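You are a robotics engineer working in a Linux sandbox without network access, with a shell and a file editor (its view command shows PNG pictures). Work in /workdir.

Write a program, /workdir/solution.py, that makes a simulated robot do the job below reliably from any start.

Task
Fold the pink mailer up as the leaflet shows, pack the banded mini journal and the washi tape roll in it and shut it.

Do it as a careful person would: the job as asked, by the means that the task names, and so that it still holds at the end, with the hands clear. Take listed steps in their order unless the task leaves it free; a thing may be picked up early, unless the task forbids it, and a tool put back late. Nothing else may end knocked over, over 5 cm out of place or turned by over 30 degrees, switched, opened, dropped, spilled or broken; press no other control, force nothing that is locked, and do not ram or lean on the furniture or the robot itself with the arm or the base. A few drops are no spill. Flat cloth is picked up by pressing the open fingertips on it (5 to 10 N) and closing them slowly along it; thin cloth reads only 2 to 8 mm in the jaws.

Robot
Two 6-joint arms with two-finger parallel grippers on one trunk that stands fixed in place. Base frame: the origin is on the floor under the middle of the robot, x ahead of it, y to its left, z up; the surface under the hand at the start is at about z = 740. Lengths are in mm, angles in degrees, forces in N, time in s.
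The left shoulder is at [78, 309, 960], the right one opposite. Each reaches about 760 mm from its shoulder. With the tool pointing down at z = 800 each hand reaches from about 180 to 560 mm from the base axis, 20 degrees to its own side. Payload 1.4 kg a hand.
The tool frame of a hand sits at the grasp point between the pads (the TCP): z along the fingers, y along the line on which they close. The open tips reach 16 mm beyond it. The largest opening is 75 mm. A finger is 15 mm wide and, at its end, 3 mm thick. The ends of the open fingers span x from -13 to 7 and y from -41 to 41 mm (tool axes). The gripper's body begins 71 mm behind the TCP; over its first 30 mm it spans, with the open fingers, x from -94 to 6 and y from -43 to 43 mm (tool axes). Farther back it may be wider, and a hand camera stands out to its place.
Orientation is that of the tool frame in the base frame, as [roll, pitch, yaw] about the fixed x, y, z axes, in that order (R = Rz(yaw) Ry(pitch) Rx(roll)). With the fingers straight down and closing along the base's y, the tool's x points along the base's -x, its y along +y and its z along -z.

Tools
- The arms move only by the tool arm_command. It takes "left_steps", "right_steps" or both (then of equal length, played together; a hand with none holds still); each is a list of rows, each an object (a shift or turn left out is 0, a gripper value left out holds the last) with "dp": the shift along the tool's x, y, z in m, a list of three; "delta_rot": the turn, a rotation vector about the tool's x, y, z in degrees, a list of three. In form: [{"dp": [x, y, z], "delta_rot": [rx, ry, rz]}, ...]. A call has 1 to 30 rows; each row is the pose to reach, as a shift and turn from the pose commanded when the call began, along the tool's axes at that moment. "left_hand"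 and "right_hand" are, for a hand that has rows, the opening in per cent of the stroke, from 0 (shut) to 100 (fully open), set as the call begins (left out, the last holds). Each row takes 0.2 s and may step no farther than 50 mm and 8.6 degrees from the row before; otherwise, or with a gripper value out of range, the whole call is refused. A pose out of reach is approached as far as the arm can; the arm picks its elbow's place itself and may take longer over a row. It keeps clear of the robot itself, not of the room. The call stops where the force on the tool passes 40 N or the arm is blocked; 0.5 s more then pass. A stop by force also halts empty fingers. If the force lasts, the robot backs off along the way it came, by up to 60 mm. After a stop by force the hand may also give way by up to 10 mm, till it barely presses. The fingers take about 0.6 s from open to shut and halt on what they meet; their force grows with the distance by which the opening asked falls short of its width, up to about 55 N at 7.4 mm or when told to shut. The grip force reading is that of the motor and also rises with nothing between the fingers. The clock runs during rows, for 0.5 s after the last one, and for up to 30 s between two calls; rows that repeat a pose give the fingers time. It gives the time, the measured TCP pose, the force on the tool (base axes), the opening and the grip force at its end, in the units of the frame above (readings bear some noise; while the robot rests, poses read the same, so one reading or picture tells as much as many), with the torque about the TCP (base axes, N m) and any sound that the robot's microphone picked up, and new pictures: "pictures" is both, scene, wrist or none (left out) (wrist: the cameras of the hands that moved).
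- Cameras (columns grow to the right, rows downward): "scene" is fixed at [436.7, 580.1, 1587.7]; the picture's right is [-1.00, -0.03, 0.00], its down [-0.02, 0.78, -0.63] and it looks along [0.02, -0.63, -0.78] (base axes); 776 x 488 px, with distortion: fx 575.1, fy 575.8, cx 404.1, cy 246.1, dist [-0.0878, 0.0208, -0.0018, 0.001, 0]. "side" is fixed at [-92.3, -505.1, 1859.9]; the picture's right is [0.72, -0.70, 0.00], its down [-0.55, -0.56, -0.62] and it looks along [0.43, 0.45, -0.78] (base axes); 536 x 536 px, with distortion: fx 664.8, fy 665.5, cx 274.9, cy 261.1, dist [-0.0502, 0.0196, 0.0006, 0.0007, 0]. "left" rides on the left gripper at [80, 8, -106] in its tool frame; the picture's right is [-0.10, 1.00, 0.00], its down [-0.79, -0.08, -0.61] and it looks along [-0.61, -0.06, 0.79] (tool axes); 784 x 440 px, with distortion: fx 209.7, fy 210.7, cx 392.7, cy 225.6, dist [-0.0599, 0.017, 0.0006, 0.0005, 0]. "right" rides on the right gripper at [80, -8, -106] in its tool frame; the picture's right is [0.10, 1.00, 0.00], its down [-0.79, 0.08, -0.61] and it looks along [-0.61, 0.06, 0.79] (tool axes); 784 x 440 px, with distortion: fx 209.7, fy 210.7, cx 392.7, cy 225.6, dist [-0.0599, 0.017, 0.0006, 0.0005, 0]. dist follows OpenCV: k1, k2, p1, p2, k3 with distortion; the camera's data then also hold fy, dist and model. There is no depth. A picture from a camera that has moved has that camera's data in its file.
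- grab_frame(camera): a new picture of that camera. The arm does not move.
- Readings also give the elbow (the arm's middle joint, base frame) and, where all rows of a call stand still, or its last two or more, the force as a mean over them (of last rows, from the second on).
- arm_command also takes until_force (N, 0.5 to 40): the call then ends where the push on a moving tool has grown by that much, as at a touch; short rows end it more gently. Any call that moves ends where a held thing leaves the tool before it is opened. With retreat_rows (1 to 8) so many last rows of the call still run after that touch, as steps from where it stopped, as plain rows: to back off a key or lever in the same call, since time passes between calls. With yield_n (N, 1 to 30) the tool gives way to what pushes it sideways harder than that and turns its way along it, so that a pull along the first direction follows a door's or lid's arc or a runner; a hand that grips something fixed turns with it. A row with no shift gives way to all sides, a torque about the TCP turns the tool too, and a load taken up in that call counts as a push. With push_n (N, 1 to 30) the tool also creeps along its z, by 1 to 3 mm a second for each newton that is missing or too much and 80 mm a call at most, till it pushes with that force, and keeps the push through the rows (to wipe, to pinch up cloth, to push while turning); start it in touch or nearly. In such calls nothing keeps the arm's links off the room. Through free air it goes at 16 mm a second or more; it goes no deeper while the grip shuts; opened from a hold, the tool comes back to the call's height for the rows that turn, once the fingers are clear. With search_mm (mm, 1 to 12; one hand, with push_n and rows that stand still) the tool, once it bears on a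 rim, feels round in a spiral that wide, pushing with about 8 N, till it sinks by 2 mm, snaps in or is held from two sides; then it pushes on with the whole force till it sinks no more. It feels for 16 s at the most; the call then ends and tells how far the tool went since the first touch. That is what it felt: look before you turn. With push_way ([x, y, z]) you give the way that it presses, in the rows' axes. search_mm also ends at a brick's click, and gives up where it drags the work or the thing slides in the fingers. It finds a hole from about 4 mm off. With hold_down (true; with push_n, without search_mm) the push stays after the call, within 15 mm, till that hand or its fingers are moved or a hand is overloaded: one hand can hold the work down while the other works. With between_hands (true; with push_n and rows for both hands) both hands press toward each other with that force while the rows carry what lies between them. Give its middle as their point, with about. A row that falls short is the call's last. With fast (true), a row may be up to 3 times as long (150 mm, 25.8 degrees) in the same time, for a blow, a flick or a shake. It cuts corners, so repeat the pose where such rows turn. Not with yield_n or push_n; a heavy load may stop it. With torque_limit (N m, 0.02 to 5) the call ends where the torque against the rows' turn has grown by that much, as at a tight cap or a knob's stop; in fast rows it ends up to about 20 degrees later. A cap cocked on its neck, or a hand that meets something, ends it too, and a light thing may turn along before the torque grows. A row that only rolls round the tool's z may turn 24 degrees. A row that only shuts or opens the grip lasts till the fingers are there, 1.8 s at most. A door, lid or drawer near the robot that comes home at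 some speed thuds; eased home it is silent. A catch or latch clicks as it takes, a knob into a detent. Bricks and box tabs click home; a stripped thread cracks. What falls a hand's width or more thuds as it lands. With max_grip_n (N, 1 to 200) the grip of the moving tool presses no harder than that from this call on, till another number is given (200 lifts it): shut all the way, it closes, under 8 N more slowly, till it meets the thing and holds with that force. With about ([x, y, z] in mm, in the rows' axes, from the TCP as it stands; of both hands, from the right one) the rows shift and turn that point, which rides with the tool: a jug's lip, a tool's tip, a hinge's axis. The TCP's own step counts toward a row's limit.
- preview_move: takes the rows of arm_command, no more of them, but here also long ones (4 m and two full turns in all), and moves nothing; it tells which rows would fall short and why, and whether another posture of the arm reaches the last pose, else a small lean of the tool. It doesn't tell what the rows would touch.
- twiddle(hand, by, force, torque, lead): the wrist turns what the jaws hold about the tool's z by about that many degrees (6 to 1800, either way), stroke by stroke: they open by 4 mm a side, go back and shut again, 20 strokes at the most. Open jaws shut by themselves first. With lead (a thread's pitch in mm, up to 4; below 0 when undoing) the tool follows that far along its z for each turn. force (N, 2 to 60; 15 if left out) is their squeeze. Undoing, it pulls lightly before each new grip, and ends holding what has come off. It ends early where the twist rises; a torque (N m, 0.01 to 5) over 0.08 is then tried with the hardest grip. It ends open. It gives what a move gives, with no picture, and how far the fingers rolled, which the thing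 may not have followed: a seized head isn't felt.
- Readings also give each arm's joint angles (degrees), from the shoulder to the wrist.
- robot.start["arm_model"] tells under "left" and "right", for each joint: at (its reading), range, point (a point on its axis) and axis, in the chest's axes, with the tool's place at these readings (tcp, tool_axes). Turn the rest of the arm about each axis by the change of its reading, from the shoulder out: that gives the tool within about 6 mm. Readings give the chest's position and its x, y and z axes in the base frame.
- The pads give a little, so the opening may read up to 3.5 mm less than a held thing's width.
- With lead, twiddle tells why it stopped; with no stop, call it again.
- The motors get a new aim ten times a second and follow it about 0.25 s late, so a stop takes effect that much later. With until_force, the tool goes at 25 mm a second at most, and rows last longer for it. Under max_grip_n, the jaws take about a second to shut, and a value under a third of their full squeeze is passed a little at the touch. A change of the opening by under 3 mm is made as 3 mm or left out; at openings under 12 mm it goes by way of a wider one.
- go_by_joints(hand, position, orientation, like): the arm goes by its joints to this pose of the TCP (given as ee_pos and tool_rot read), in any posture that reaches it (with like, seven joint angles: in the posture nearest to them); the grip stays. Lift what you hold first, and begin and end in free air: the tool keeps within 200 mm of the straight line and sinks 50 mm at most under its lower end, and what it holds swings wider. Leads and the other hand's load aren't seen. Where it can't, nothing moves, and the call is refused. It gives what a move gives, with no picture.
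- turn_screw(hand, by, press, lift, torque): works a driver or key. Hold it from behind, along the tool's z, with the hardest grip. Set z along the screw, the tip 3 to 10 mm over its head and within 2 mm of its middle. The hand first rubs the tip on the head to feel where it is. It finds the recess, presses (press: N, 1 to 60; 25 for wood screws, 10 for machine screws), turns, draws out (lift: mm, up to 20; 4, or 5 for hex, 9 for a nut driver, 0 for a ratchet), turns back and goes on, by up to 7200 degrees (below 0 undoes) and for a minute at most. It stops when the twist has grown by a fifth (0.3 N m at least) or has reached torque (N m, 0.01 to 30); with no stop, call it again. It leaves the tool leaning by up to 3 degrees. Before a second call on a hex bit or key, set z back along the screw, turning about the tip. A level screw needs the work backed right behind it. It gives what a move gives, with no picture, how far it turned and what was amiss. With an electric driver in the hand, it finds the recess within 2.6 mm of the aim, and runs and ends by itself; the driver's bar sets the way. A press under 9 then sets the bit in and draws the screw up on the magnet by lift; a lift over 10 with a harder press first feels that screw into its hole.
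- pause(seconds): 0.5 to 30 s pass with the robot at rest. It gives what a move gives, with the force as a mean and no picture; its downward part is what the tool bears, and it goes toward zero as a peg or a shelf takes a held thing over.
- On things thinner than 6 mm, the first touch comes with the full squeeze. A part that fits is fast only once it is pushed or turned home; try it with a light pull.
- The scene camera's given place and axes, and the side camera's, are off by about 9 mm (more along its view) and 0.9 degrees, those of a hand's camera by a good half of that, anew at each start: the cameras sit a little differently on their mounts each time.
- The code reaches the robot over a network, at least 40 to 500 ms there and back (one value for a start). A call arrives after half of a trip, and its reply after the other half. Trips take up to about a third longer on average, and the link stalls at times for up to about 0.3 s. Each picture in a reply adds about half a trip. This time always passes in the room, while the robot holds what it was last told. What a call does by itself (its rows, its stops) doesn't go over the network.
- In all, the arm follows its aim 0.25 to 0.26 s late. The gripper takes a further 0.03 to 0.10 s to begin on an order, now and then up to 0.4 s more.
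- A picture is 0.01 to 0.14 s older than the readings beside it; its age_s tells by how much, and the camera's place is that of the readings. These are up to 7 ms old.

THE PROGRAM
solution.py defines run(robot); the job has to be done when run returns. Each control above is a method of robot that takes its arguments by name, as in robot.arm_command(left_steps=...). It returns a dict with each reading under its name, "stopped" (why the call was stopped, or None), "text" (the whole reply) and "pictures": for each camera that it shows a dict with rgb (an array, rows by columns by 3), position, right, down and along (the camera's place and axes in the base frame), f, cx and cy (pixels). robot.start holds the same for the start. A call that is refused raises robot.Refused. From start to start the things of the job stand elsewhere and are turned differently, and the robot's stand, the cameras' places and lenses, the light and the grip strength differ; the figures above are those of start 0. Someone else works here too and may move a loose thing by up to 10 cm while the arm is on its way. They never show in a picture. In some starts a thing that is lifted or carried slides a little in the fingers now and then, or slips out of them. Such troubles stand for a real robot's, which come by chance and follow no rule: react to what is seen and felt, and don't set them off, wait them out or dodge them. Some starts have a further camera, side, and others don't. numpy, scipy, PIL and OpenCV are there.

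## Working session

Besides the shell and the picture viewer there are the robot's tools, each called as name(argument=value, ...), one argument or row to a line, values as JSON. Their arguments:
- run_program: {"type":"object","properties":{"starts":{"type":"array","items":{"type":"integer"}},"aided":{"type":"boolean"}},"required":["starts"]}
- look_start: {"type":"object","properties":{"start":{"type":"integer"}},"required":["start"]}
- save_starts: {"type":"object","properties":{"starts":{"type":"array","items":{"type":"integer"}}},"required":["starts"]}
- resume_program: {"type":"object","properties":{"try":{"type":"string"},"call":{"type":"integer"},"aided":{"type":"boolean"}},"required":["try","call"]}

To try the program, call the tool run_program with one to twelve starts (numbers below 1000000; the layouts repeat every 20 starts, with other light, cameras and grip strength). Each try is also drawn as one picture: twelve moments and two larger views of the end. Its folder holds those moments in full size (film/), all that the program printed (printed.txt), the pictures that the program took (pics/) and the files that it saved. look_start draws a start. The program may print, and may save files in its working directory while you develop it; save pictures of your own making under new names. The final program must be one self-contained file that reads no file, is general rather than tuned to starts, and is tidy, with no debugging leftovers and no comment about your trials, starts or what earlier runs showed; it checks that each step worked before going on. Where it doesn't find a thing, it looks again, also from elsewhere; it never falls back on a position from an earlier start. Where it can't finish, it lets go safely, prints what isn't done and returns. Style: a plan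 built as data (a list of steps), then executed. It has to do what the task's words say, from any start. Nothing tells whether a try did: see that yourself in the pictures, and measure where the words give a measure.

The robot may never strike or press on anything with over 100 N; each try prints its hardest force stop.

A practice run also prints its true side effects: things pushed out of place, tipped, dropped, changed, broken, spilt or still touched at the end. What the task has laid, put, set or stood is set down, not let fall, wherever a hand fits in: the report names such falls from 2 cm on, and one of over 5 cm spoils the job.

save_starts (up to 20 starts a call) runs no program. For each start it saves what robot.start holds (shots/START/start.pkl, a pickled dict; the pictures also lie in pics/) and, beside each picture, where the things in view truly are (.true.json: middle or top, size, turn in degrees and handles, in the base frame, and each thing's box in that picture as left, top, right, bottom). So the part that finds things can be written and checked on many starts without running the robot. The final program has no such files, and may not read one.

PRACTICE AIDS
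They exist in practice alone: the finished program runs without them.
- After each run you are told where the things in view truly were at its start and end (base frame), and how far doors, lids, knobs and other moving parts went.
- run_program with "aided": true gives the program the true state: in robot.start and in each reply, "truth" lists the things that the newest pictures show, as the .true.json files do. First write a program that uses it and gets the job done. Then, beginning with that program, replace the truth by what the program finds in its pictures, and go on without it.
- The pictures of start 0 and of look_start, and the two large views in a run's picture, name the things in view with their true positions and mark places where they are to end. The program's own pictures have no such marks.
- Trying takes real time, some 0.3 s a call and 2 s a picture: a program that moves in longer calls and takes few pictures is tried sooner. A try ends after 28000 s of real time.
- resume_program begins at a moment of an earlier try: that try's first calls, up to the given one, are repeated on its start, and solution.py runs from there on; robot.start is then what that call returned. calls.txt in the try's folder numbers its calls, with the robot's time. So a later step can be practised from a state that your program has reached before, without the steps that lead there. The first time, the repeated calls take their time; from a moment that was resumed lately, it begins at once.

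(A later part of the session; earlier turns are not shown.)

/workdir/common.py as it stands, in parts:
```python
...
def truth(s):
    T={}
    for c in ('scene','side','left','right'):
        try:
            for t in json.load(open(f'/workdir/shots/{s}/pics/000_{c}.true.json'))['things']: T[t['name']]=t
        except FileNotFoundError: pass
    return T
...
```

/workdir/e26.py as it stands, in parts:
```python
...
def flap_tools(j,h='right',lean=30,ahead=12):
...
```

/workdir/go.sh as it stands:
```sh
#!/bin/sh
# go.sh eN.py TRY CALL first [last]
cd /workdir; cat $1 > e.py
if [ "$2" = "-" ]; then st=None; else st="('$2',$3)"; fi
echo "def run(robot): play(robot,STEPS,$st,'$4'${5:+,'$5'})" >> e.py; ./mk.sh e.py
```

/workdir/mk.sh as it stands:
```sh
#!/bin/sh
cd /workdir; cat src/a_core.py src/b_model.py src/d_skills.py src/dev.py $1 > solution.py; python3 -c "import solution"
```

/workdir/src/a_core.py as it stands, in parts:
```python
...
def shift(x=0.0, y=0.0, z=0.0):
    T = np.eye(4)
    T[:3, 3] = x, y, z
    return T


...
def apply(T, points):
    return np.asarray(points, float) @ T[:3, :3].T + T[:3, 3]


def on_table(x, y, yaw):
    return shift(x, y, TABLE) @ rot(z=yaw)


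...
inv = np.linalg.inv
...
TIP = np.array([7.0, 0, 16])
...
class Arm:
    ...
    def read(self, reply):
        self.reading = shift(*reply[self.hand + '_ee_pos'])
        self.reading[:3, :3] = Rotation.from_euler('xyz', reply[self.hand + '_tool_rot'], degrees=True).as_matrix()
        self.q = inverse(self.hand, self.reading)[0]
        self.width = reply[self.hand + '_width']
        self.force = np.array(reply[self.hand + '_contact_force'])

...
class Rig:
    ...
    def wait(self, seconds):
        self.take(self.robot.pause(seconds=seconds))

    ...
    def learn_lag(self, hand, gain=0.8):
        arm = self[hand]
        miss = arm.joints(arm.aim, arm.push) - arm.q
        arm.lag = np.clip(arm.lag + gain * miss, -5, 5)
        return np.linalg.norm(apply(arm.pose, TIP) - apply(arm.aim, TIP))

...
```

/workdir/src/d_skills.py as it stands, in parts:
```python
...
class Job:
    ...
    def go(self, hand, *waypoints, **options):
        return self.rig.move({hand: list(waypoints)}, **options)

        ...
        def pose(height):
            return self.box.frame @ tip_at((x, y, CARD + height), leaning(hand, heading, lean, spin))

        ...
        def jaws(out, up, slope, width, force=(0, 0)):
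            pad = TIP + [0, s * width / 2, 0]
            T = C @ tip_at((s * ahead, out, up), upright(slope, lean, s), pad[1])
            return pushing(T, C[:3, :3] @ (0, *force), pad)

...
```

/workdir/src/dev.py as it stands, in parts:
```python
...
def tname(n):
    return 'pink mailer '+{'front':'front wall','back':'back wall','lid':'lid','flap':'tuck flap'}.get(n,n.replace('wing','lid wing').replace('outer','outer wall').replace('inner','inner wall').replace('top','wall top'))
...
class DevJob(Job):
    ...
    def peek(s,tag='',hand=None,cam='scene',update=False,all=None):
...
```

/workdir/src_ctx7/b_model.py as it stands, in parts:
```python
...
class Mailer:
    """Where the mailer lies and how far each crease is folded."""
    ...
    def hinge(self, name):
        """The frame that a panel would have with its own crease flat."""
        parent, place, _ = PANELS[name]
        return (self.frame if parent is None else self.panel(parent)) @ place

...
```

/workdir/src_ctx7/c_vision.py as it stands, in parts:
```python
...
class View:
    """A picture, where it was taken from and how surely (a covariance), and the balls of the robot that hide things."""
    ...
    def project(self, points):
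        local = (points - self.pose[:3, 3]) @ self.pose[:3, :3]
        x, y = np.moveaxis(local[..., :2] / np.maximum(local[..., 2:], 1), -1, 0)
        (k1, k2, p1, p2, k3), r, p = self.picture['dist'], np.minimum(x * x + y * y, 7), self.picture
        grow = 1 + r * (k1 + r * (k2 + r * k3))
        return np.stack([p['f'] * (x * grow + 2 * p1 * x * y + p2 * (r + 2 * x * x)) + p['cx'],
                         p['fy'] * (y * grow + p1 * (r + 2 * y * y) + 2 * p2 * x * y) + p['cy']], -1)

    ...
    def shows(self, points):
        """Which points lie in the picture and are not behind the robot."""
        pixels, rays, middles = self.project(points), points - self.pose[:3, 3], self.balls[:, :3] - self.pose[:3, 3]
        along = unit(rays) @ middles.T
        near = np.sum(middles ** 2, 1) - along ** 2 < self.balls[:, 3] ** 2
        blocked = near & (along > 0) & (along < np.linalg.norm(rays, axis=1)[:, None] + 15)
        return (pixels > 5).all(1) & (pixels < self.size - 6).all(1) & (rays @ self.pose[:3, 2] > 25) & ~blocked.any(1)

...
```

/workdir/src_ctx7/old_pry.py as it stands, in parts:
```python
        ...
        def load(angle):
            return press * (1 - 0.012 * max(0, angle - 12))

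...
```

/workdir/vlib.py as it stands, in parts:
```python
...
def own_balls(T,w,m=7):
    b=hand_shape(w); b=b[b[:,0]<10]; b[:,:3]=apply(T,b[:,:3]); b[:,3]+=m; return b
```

```bash
cd /workdir; cat > v1.py <<'E'
from vlib import *
D,_=pickle.load(open('cal0.pkl','rb')); t,R=pickle.load(open('runs/070_start0/cal.pkl','rb')); box=Mailer(on_table(*t['centre'][:2],t['yaw'])@shift(z=0.45))
ims=[]
for cx,cy,W,H in ((84,0,14,18),(-84,0,14,18),(208,0,14,18)):
    xs,ys=np.meshgrid(np.arange(-W,W,0.1)+cx,np.arange(-H,H,0.1)+cy); P=apply(box.frame,np.c_[xs.ravel(),ys.ravel(),np.full(xs.size,3-0.45)])
    acc=0; n=0
    for d,r in zip(D,R):
        v=View(r['pic'],d['true'],None,own_balls(d['reading'],d['width'],12)); c=P[[0,len(P)//2+140,-1]]
        dist=np.linalg.norm(c[1]-v.pose[:3,3]); 
        if v.shows(c).all() and dist<260 and d['good']/d['n']>.85:
            uv=v.project(P).reshape(*xs.shape,2).astype(np.float32); acc=acc+cv2.remap(r['pic']['rgb'].astype(np.float32),uv,None,cv2.INTER_CUBIC); n+=1
    im=acc/n; print(n,[(round(x,1),int(g)) for x,g in zip(xs[0,::5],im[150:210,::5].mean((0,2)))]); ims.append(np.clip(im[::-1,:,::-1],0,255).astype(np.uint8))
cv2.imwrite('v/a.png',np.hstack(ims))
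E
python3 v1.py | sed 's/np.float64//g; s/[()]//g'
```

```text
34 [70.0, 148, 70.5, 148, 71.0, 147, 71.5, 147, 72.0, 147, 72.5, 146, 73.0, 146, 73.5, 146, 74.0, 146, 74.5, 146, 75.0, 146, 75.5, 147, 76.0, 148, 76.5, 149, 77.0, 149, 77.5, 149, 78.0, 148, 78.5, 144, 79.0, 136, 79.5, 124, 80.0, 108, 80.5, 97, 81.0, 95, 81.5, 99, 82.0, 103, 82.5, 105, 83.0, 106, 83.5, 109, 84.0, 114, 84.5, 122, 85.0, 131, 85.5, 136, 86.0, 138, 86.5, 138, 87.0, 136, 87.5, 134, 88.0, 132, 88.5, 132, 89.0, 132, 89.5, 133, 90.0, 135, 90.5, 137, 91.0, 139, 91.5, 140, 92.0, 141, 92.5, 142, 93.0, 143, 93.5, 143, 94.0, 143, 94.5, 143, 95.0, 142, 95.5, 142, 96.0, 142, 96.5, 142, 97.0, 141, 97.5, 141]
14 [-98.0, 163, -97.5, 162, -97.0, 161, -96.5, 162, -96.0, 162, -95.5, 163, -95.0, 163, -94.5, 164, -94.0, 163, -93.5, 162, -93.0, 161, -92.5, 159, -92.0, 157, -91.5, 154, -91.0, 152, -90.5, 149, -90.0, 147, -89.5, 145, -89.0, 144, -88.5, 144, -88.0, 144, -87.5, 146, -87.0, 147, -86.5, 149, -86.0, 149, -85.5, 146, -85.0, 137, -84.5, 122, -84.0, 110, -83.5, 107, -83.0, 113, -82.5, 118, -82.0, 119, -81.5, 117, -81.0, 115, -80.5, 120, -80.0, 132, -79.5, 148, -79.0, 158, -78.5, 162, -78.0, 164, -77.5, 165, -77.0, 165, -76.5, 165, -76.0, 165, -75.5, 165, -75.0, 164, -74.5, 163, -74.0, 162, -73.5, 161, -73.0, 161, -72.5, 161, -72.0, 160, -71.5, 161, -71.0, 161, -70.5, 162]
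6 [194.0, 141, 194.5, 141, 195.0, 141, 195.5, 141, 196.0, 142, 196.5, 141, 197.0, 140, 197.5, 140, 198.0, 139, 198.5, 138, 199.0, 138, 199.5, 138, 200.0, 138, 200.5, 140, 201.0, 140, 201.5, 141, 202.0, 142, 202.5, 142, 203.0, 142, 203.5, 142, 204.0, 142, 204.5, 142, 205.0, 141, 205.5, 141, 206.0, 140, 206.5, 140, 207.0, 140, 207.5, 140, 208.0, 141, 208.5, 142, 209.0, 143, 209.5, 140, 210.0, 128, 210.5, 109, 211.0, 93, 211.5, 90, 212.0, 93, 212.5, 96, 213.0, 100, 213.5, 110, 214.0, 119, 214.5, 124, 215.0, 127, 215.5, 131, 216.0, 135, 216.5, 140, 217.0, 143, 217.5, 146, 218.0, 148, 218.5, 149, 219.0, 150, 219.5, 151, 220.0, 153, 220.5, 154, 221.0, 155, 221.5, 155]
```

View /workdir/v/a.png

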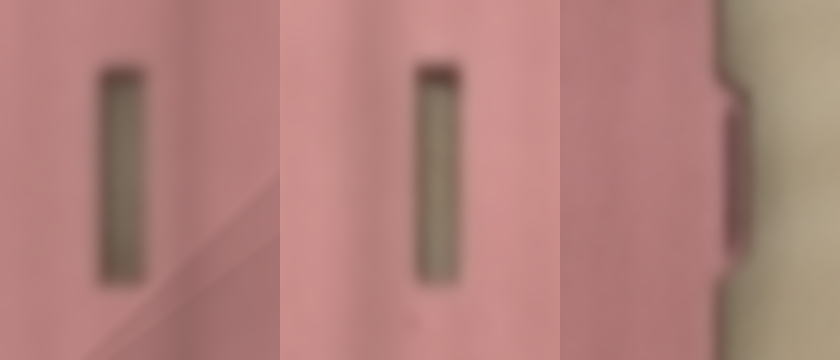

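```bash
cd /workdir; cat > e34.py <<'E'
exec(open('/workdir/e28.py').read())
def s_click(j):
    h='right'; jaws,pinch=flap_tools(j,h,30,17); C=j.box.hinge(h+' outer'); a=j.rig[h]
    def where(t):
        T=inv(C)@a.pose; f=j.rig.reply['right_finger_force']; j.peek(t+' A%s sl%.0f grip %.1f'%(apply(T,TIP+[0,a.width/2,0])[1:],np.degrees(np.arctan2(-T[2,2],-T[1,2])),f),h)
        print('      ',[j.truth.get(tname('right '+n),{}).get('now') for n in ('outer','top','inner')])
    j.go(h,jaws((-31,14),88,33,(0,-1)),width=33,speed=25,dwell=1)
    j.rig.learn_lag(h,0.5)
    j.go(h,jaws((-31,10),91,33),speed=15,dwell=1); where('down')
    for f,w in ((6,24),(9,16),(12,9)):
        P=jaws((-3.5-w/2,11),91,w,(0,0))
        j.go(h,P,speed=15,width=0,max_grip_n=f,dwell=8); where('%dN'%f)
    j.go(h,P,speed=15,width=0,max_grip_n=4,dwell=6); where('4N')
    j.go(h,jaws((-8,6),91,9,(0,-8)),speed=10,dwell=3); where('8 down')
    j.go(h,jaws((-8,3),91,9,(0,-15)),speed=10,dwell=3); where('15 down')
    j.rig.wait(20); where('20 s')
    j.go(h,jaws((-8,4),91,9),width=0,dwell=1); 
    j.go(h,jaws((-18,6),91,30),width=30,dwell=3); where('open')
STEPS=[('click',s_click)]
E
./go.sh e34.py 087_start0 191 click
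```

```text
(no output)
```

resume_program(
  try="087_start0",
  call=191,
  aided=true,
)

```text
start 0: the program ran to its end; ended at 501 s after 21 calls; force stops 0; side effects: mailer is still touched; mailer lid is still touched; mailer left dust is still touched; picture: runs/091_start0/film.png
truly, at the start (base frame, mm): pink mailer middle [390.0, 70.0, 741.0], turned -108.0 degrees; banded mini journal middle [508.0, -229.0, 752.0], turned -5.0 degrees; pink mailer inside top [394.0, 69.0, 743.0], turned -108.0 degrees; washi tape roll middle [495.0, -323.0, 752.0], turned 171.0 degrees; order board middle [503.0, -269.0, 742.0], turned -9.0 degrees; pink mailer right inner wall middle [333.0, -102.0, 741.0], turned to -0.0 degrees (shut 90.0, open 0.0); pink mailer right wall top middle [343.0, -72.0, 741.0], turned to -0.0 degrees (shut 90.0, open 0.0); pink mailer right back ear middle [431.0, -57.0, 741.0], turned to 0.0 degrees (shut 90.0, open 0.0); pink mailer right outer wall middle [353.0, -42.0, 741.0], turned to -0.0 degrees (shut 90.0, open 0.0); pink mailer right lid wing middle [511.0, -73.0, 741.0], turned to 0.0 degrees (shut 90.0, open 0.0); pink mailer right front ear middle [281.0, -7.0, 741.0], turned to -0.0 degrees (shut 90.0, open 0.0); pink mailer left front ear middle [349.0, 197.0, 741.0], turned to -0.0 degrees (shut 90.0, open 0.0); pink mailer back wall middle [467.0, 45.0, 741.0], turned to -0.0 degrees (shut 90.0, open 0.0); pink mailer left inner wall middle [447.0, 242.0, 741.0], turned to -0.0 degrees (shut 90.0, open 0.0); pink mailer lid middle [542.0, 20.0, 741.0], turned to -0.0 degrees (shut 90.0, open 0.0); pink mailer left wall top middle [437.0, 212.0, 741.0], turned to -0.0 degrees (shut 90.0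, open 0.0)
truly, at the end (base frame, mm): pink mailer middle [357.0, 199.0, 742.0], turned -89.0 degrees; banded mini journal middle [508.0, -229.0, 752.0], turned -5.0 degrees; pink mailer inside top [361.0, 200.0, 743.0], turned -89.0 degrees; washi tape roll middle [495.0, -323.0, 752.0], turned 171.0 degrees; pink mailer right front ear middle [326.0, 114.0, 771.0], turned to 89.5 degrees (shut 90.0, open 0.0); pink mailer right outer wall middle [358.0, 111.0, 771.0], turned to 89.8 degrees (shut 90.0, open 0.0); pink mailer right inner wall middle [358.0, 118.0, 774.0], turned to 109.1 degrees (shut 90.0, open 0.0); pink mailer left lid wing middle [406.0, 298.0, 849.0], turned to 0.3 degrees (shut 90.0, open 0.0); pink mailer right wall top middle [358.0, 114.0, 801.0], turned to 69.5 degrees (shut 90.0, open 0.0); pink mailer right back ear middle [389.0, 115.0, 771.0], turned to 89.5 degrees (shut 90.0, open 0.0); pink mailer lid middle [407.0, 200.0, 849.0], turned to 11.3 degrees (shut 90.0, open 0.0); pink mailer tuck flap middle [399.0, 200.0, 924.0], turned to -0.0 degrees (shut 90.0, open 0.0); pink mailer front wall middle [303.0, 199.0, 770.0], turned to 84.9 degrees (shut 90.0, open 0.0); pink mailer right lid wing middle [408.0, 102.0, 849.0], turned to 0.1 degrees (shut 90.0, open 0.0); pink mailer back wall middle [411.0, 200.0, 771.0], turned to 85.3 degrees (shut 90.0, open 0.0); pink mailer left back ear middle [412.0, 307.0, 769.0], turned to -7.7 degrees (shut 90.0, open 0.0)
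truly, parts that move: pink mailer right inner wall turns from 90 (shut) to 0 (open) degrees: -0 at the start, -0 to 109.7 on the way, 109.1 at the end; pink mailer right wall top turns from 90 (shut) to 0 (open) degrees: -0 at the start, -0 to 95.2 on the way, 69.5 at the end; pink mailer right back ear turns from 90 (shut) to 0 (open) degrees: 0 at the start, 0 to 89.8 on the way, 89.5 at the end; pink mailer right outer wall turns from 90 (shut) to 0 (open) degrees: -0 at the start, -0 to 90.4 on the way, 89.8 at the end; pink mailer right lid wing turns from 90 (shut) to 0 (open) degrees: 0 at the start, 0 to 0.1 on the way, 0.1 at the end; pink mailer right front ear turns from 90 (shut) to 0 (open) degrees: -0 at the start, -0 to 89.8 on the way, 89.5 at the end; pink mailer left front ear turns from 90 (shut) to 0 (open) degrees: -0 at the start, -0 to -0 on the way, -0 at the end; pink mailer back wall turns from 90 (shut) to 0 (open) degrees: -0 at the start, -0 to 85.9 on the way, 85.3 at the end
194 down A[-30.8   6.7] sl91 grip 0.4 | err [ 0.1  0.2 -3.4] F [2.  0.9 1.3] w 32.8
       [88.8, 95.2, 60.9]
196 6N A[-19.7   4.1] sl90 grip 3.8 rt=85 ri=81 | err [-4.6  0.6 -7.1] F [-0.2  1.4 -0.2] w 23.2
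       [88.8, 84.8, 81.4]
198 9N A[-6.6  4. ] sl91 grip 31.1 rt=70 ri=110 | err [ 1.3 -0.1 -7.1] F [ 1.2 -0.7  0.3] w 8.7
       [90.3, 70.4, 109.7]
200 12N A[-6.7  4. ] sl91 grip 31.6 rt=70 ri=110 | err [ 1.1 -0.5 -7. ] F [ 0.1 -0.1  0.3] w 8.7
       [90.3, 70.4, 109.7]
202 4N A[-6.7  4. ] sl91 grip 31.5 rt=70 ri=110 | err [ 1.1 -0.5 -7. ] F [ 0.8  0.2 -0.2] w 8.7
       [90.3, 70.4, 109.7]
204 8 down A[-7.9  3.9] sl91 grip 31.3 rt=71 ri=110 | err [-0.  -1.1 -2.1] F [ 2.3 -0.7  9.4] w 8.7
       [90.4, 70.6, 109.5]
206 15 down A[-8.5  3.6] sl91 grip 32.1 rt=71 ri=109 | err [-0.6 -2.   0.6] F [ 0.1 -0.1 17.7] w 8.7
       [90.4, 70.9, 109.2]
208 20 s A[-8.5  3.5] sl91 grip 31.6 rt=72 ri=109 | err [-0.6 -2.   0.5] F [-0.2  0.4 16.3] w 8.7
       [90.4, 71.5, 108.6]
211 open A[-16.2   2.9] sl92 grip 0.1 rt=70 ri=109 | err [ 1.6 -1.4 -2.9] F [ 1.5 -0.5  1.6] w 29.6
       [89.8, 69.5, 109.1]
212 look rt=70 ri=109
MARK 212 click
    [357 199 -89   0   0  -1] front=85 back=85 lid=11 lfe=-4 lbe=-8 li=44 rfe=90 rbe=90 ro=90 rt=70 ri=109
```

```bash
cd /workdir; ls
```

```text
D2.pkl
a2.py
a2b.py
a3.py
box.py
c1.py
c2.py
c3.py
c4.py
c5.py
cal0.pkl
cal13.pkl
common.py
e.py
e1.py
e10.py
e11.py
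e12.py
e13.py
e14.py
e15.py
e16.py
e17.py
e18.py
e19.py
e2.py
e20.py
e21.py
e22.py
e23.py
e24.py
e25.py
e26.py
e27.py
e28.py
e29.py
e3.py
e30.py
e31.py
e32.py
e33.py
e34.py
e35.py
e4.py
e5.py
e6.py
e7.py
e8.py
e9.py
err0.pkl
err13.pkl
explib.py
feas.py
feas2.py
g1.py
geo.py
go.sh
guardS.pkl
kin.py
lay.py
lib0.py
mk.sh
mont.py
o1.py
o2.py
ol.py
opt.py
pics
prof.py
rect.py
runs
s1.py
s10.py
s11.py
s12.py
s13.py
s14.py
s15.py
s16.py
s17.py
s18.py
s19.py
s2.py
s20.py
s21.py
s22.py
s3.py
s4.py
s5.py
s6.py
s7.py
s8.py
s9.py
scan.py
shots
solution.py
src
src_ctx7
start0
t1.py
t2.py
t3.py
t4.py
v
v1.py
vis0.py
vlib.py
xl.py
```

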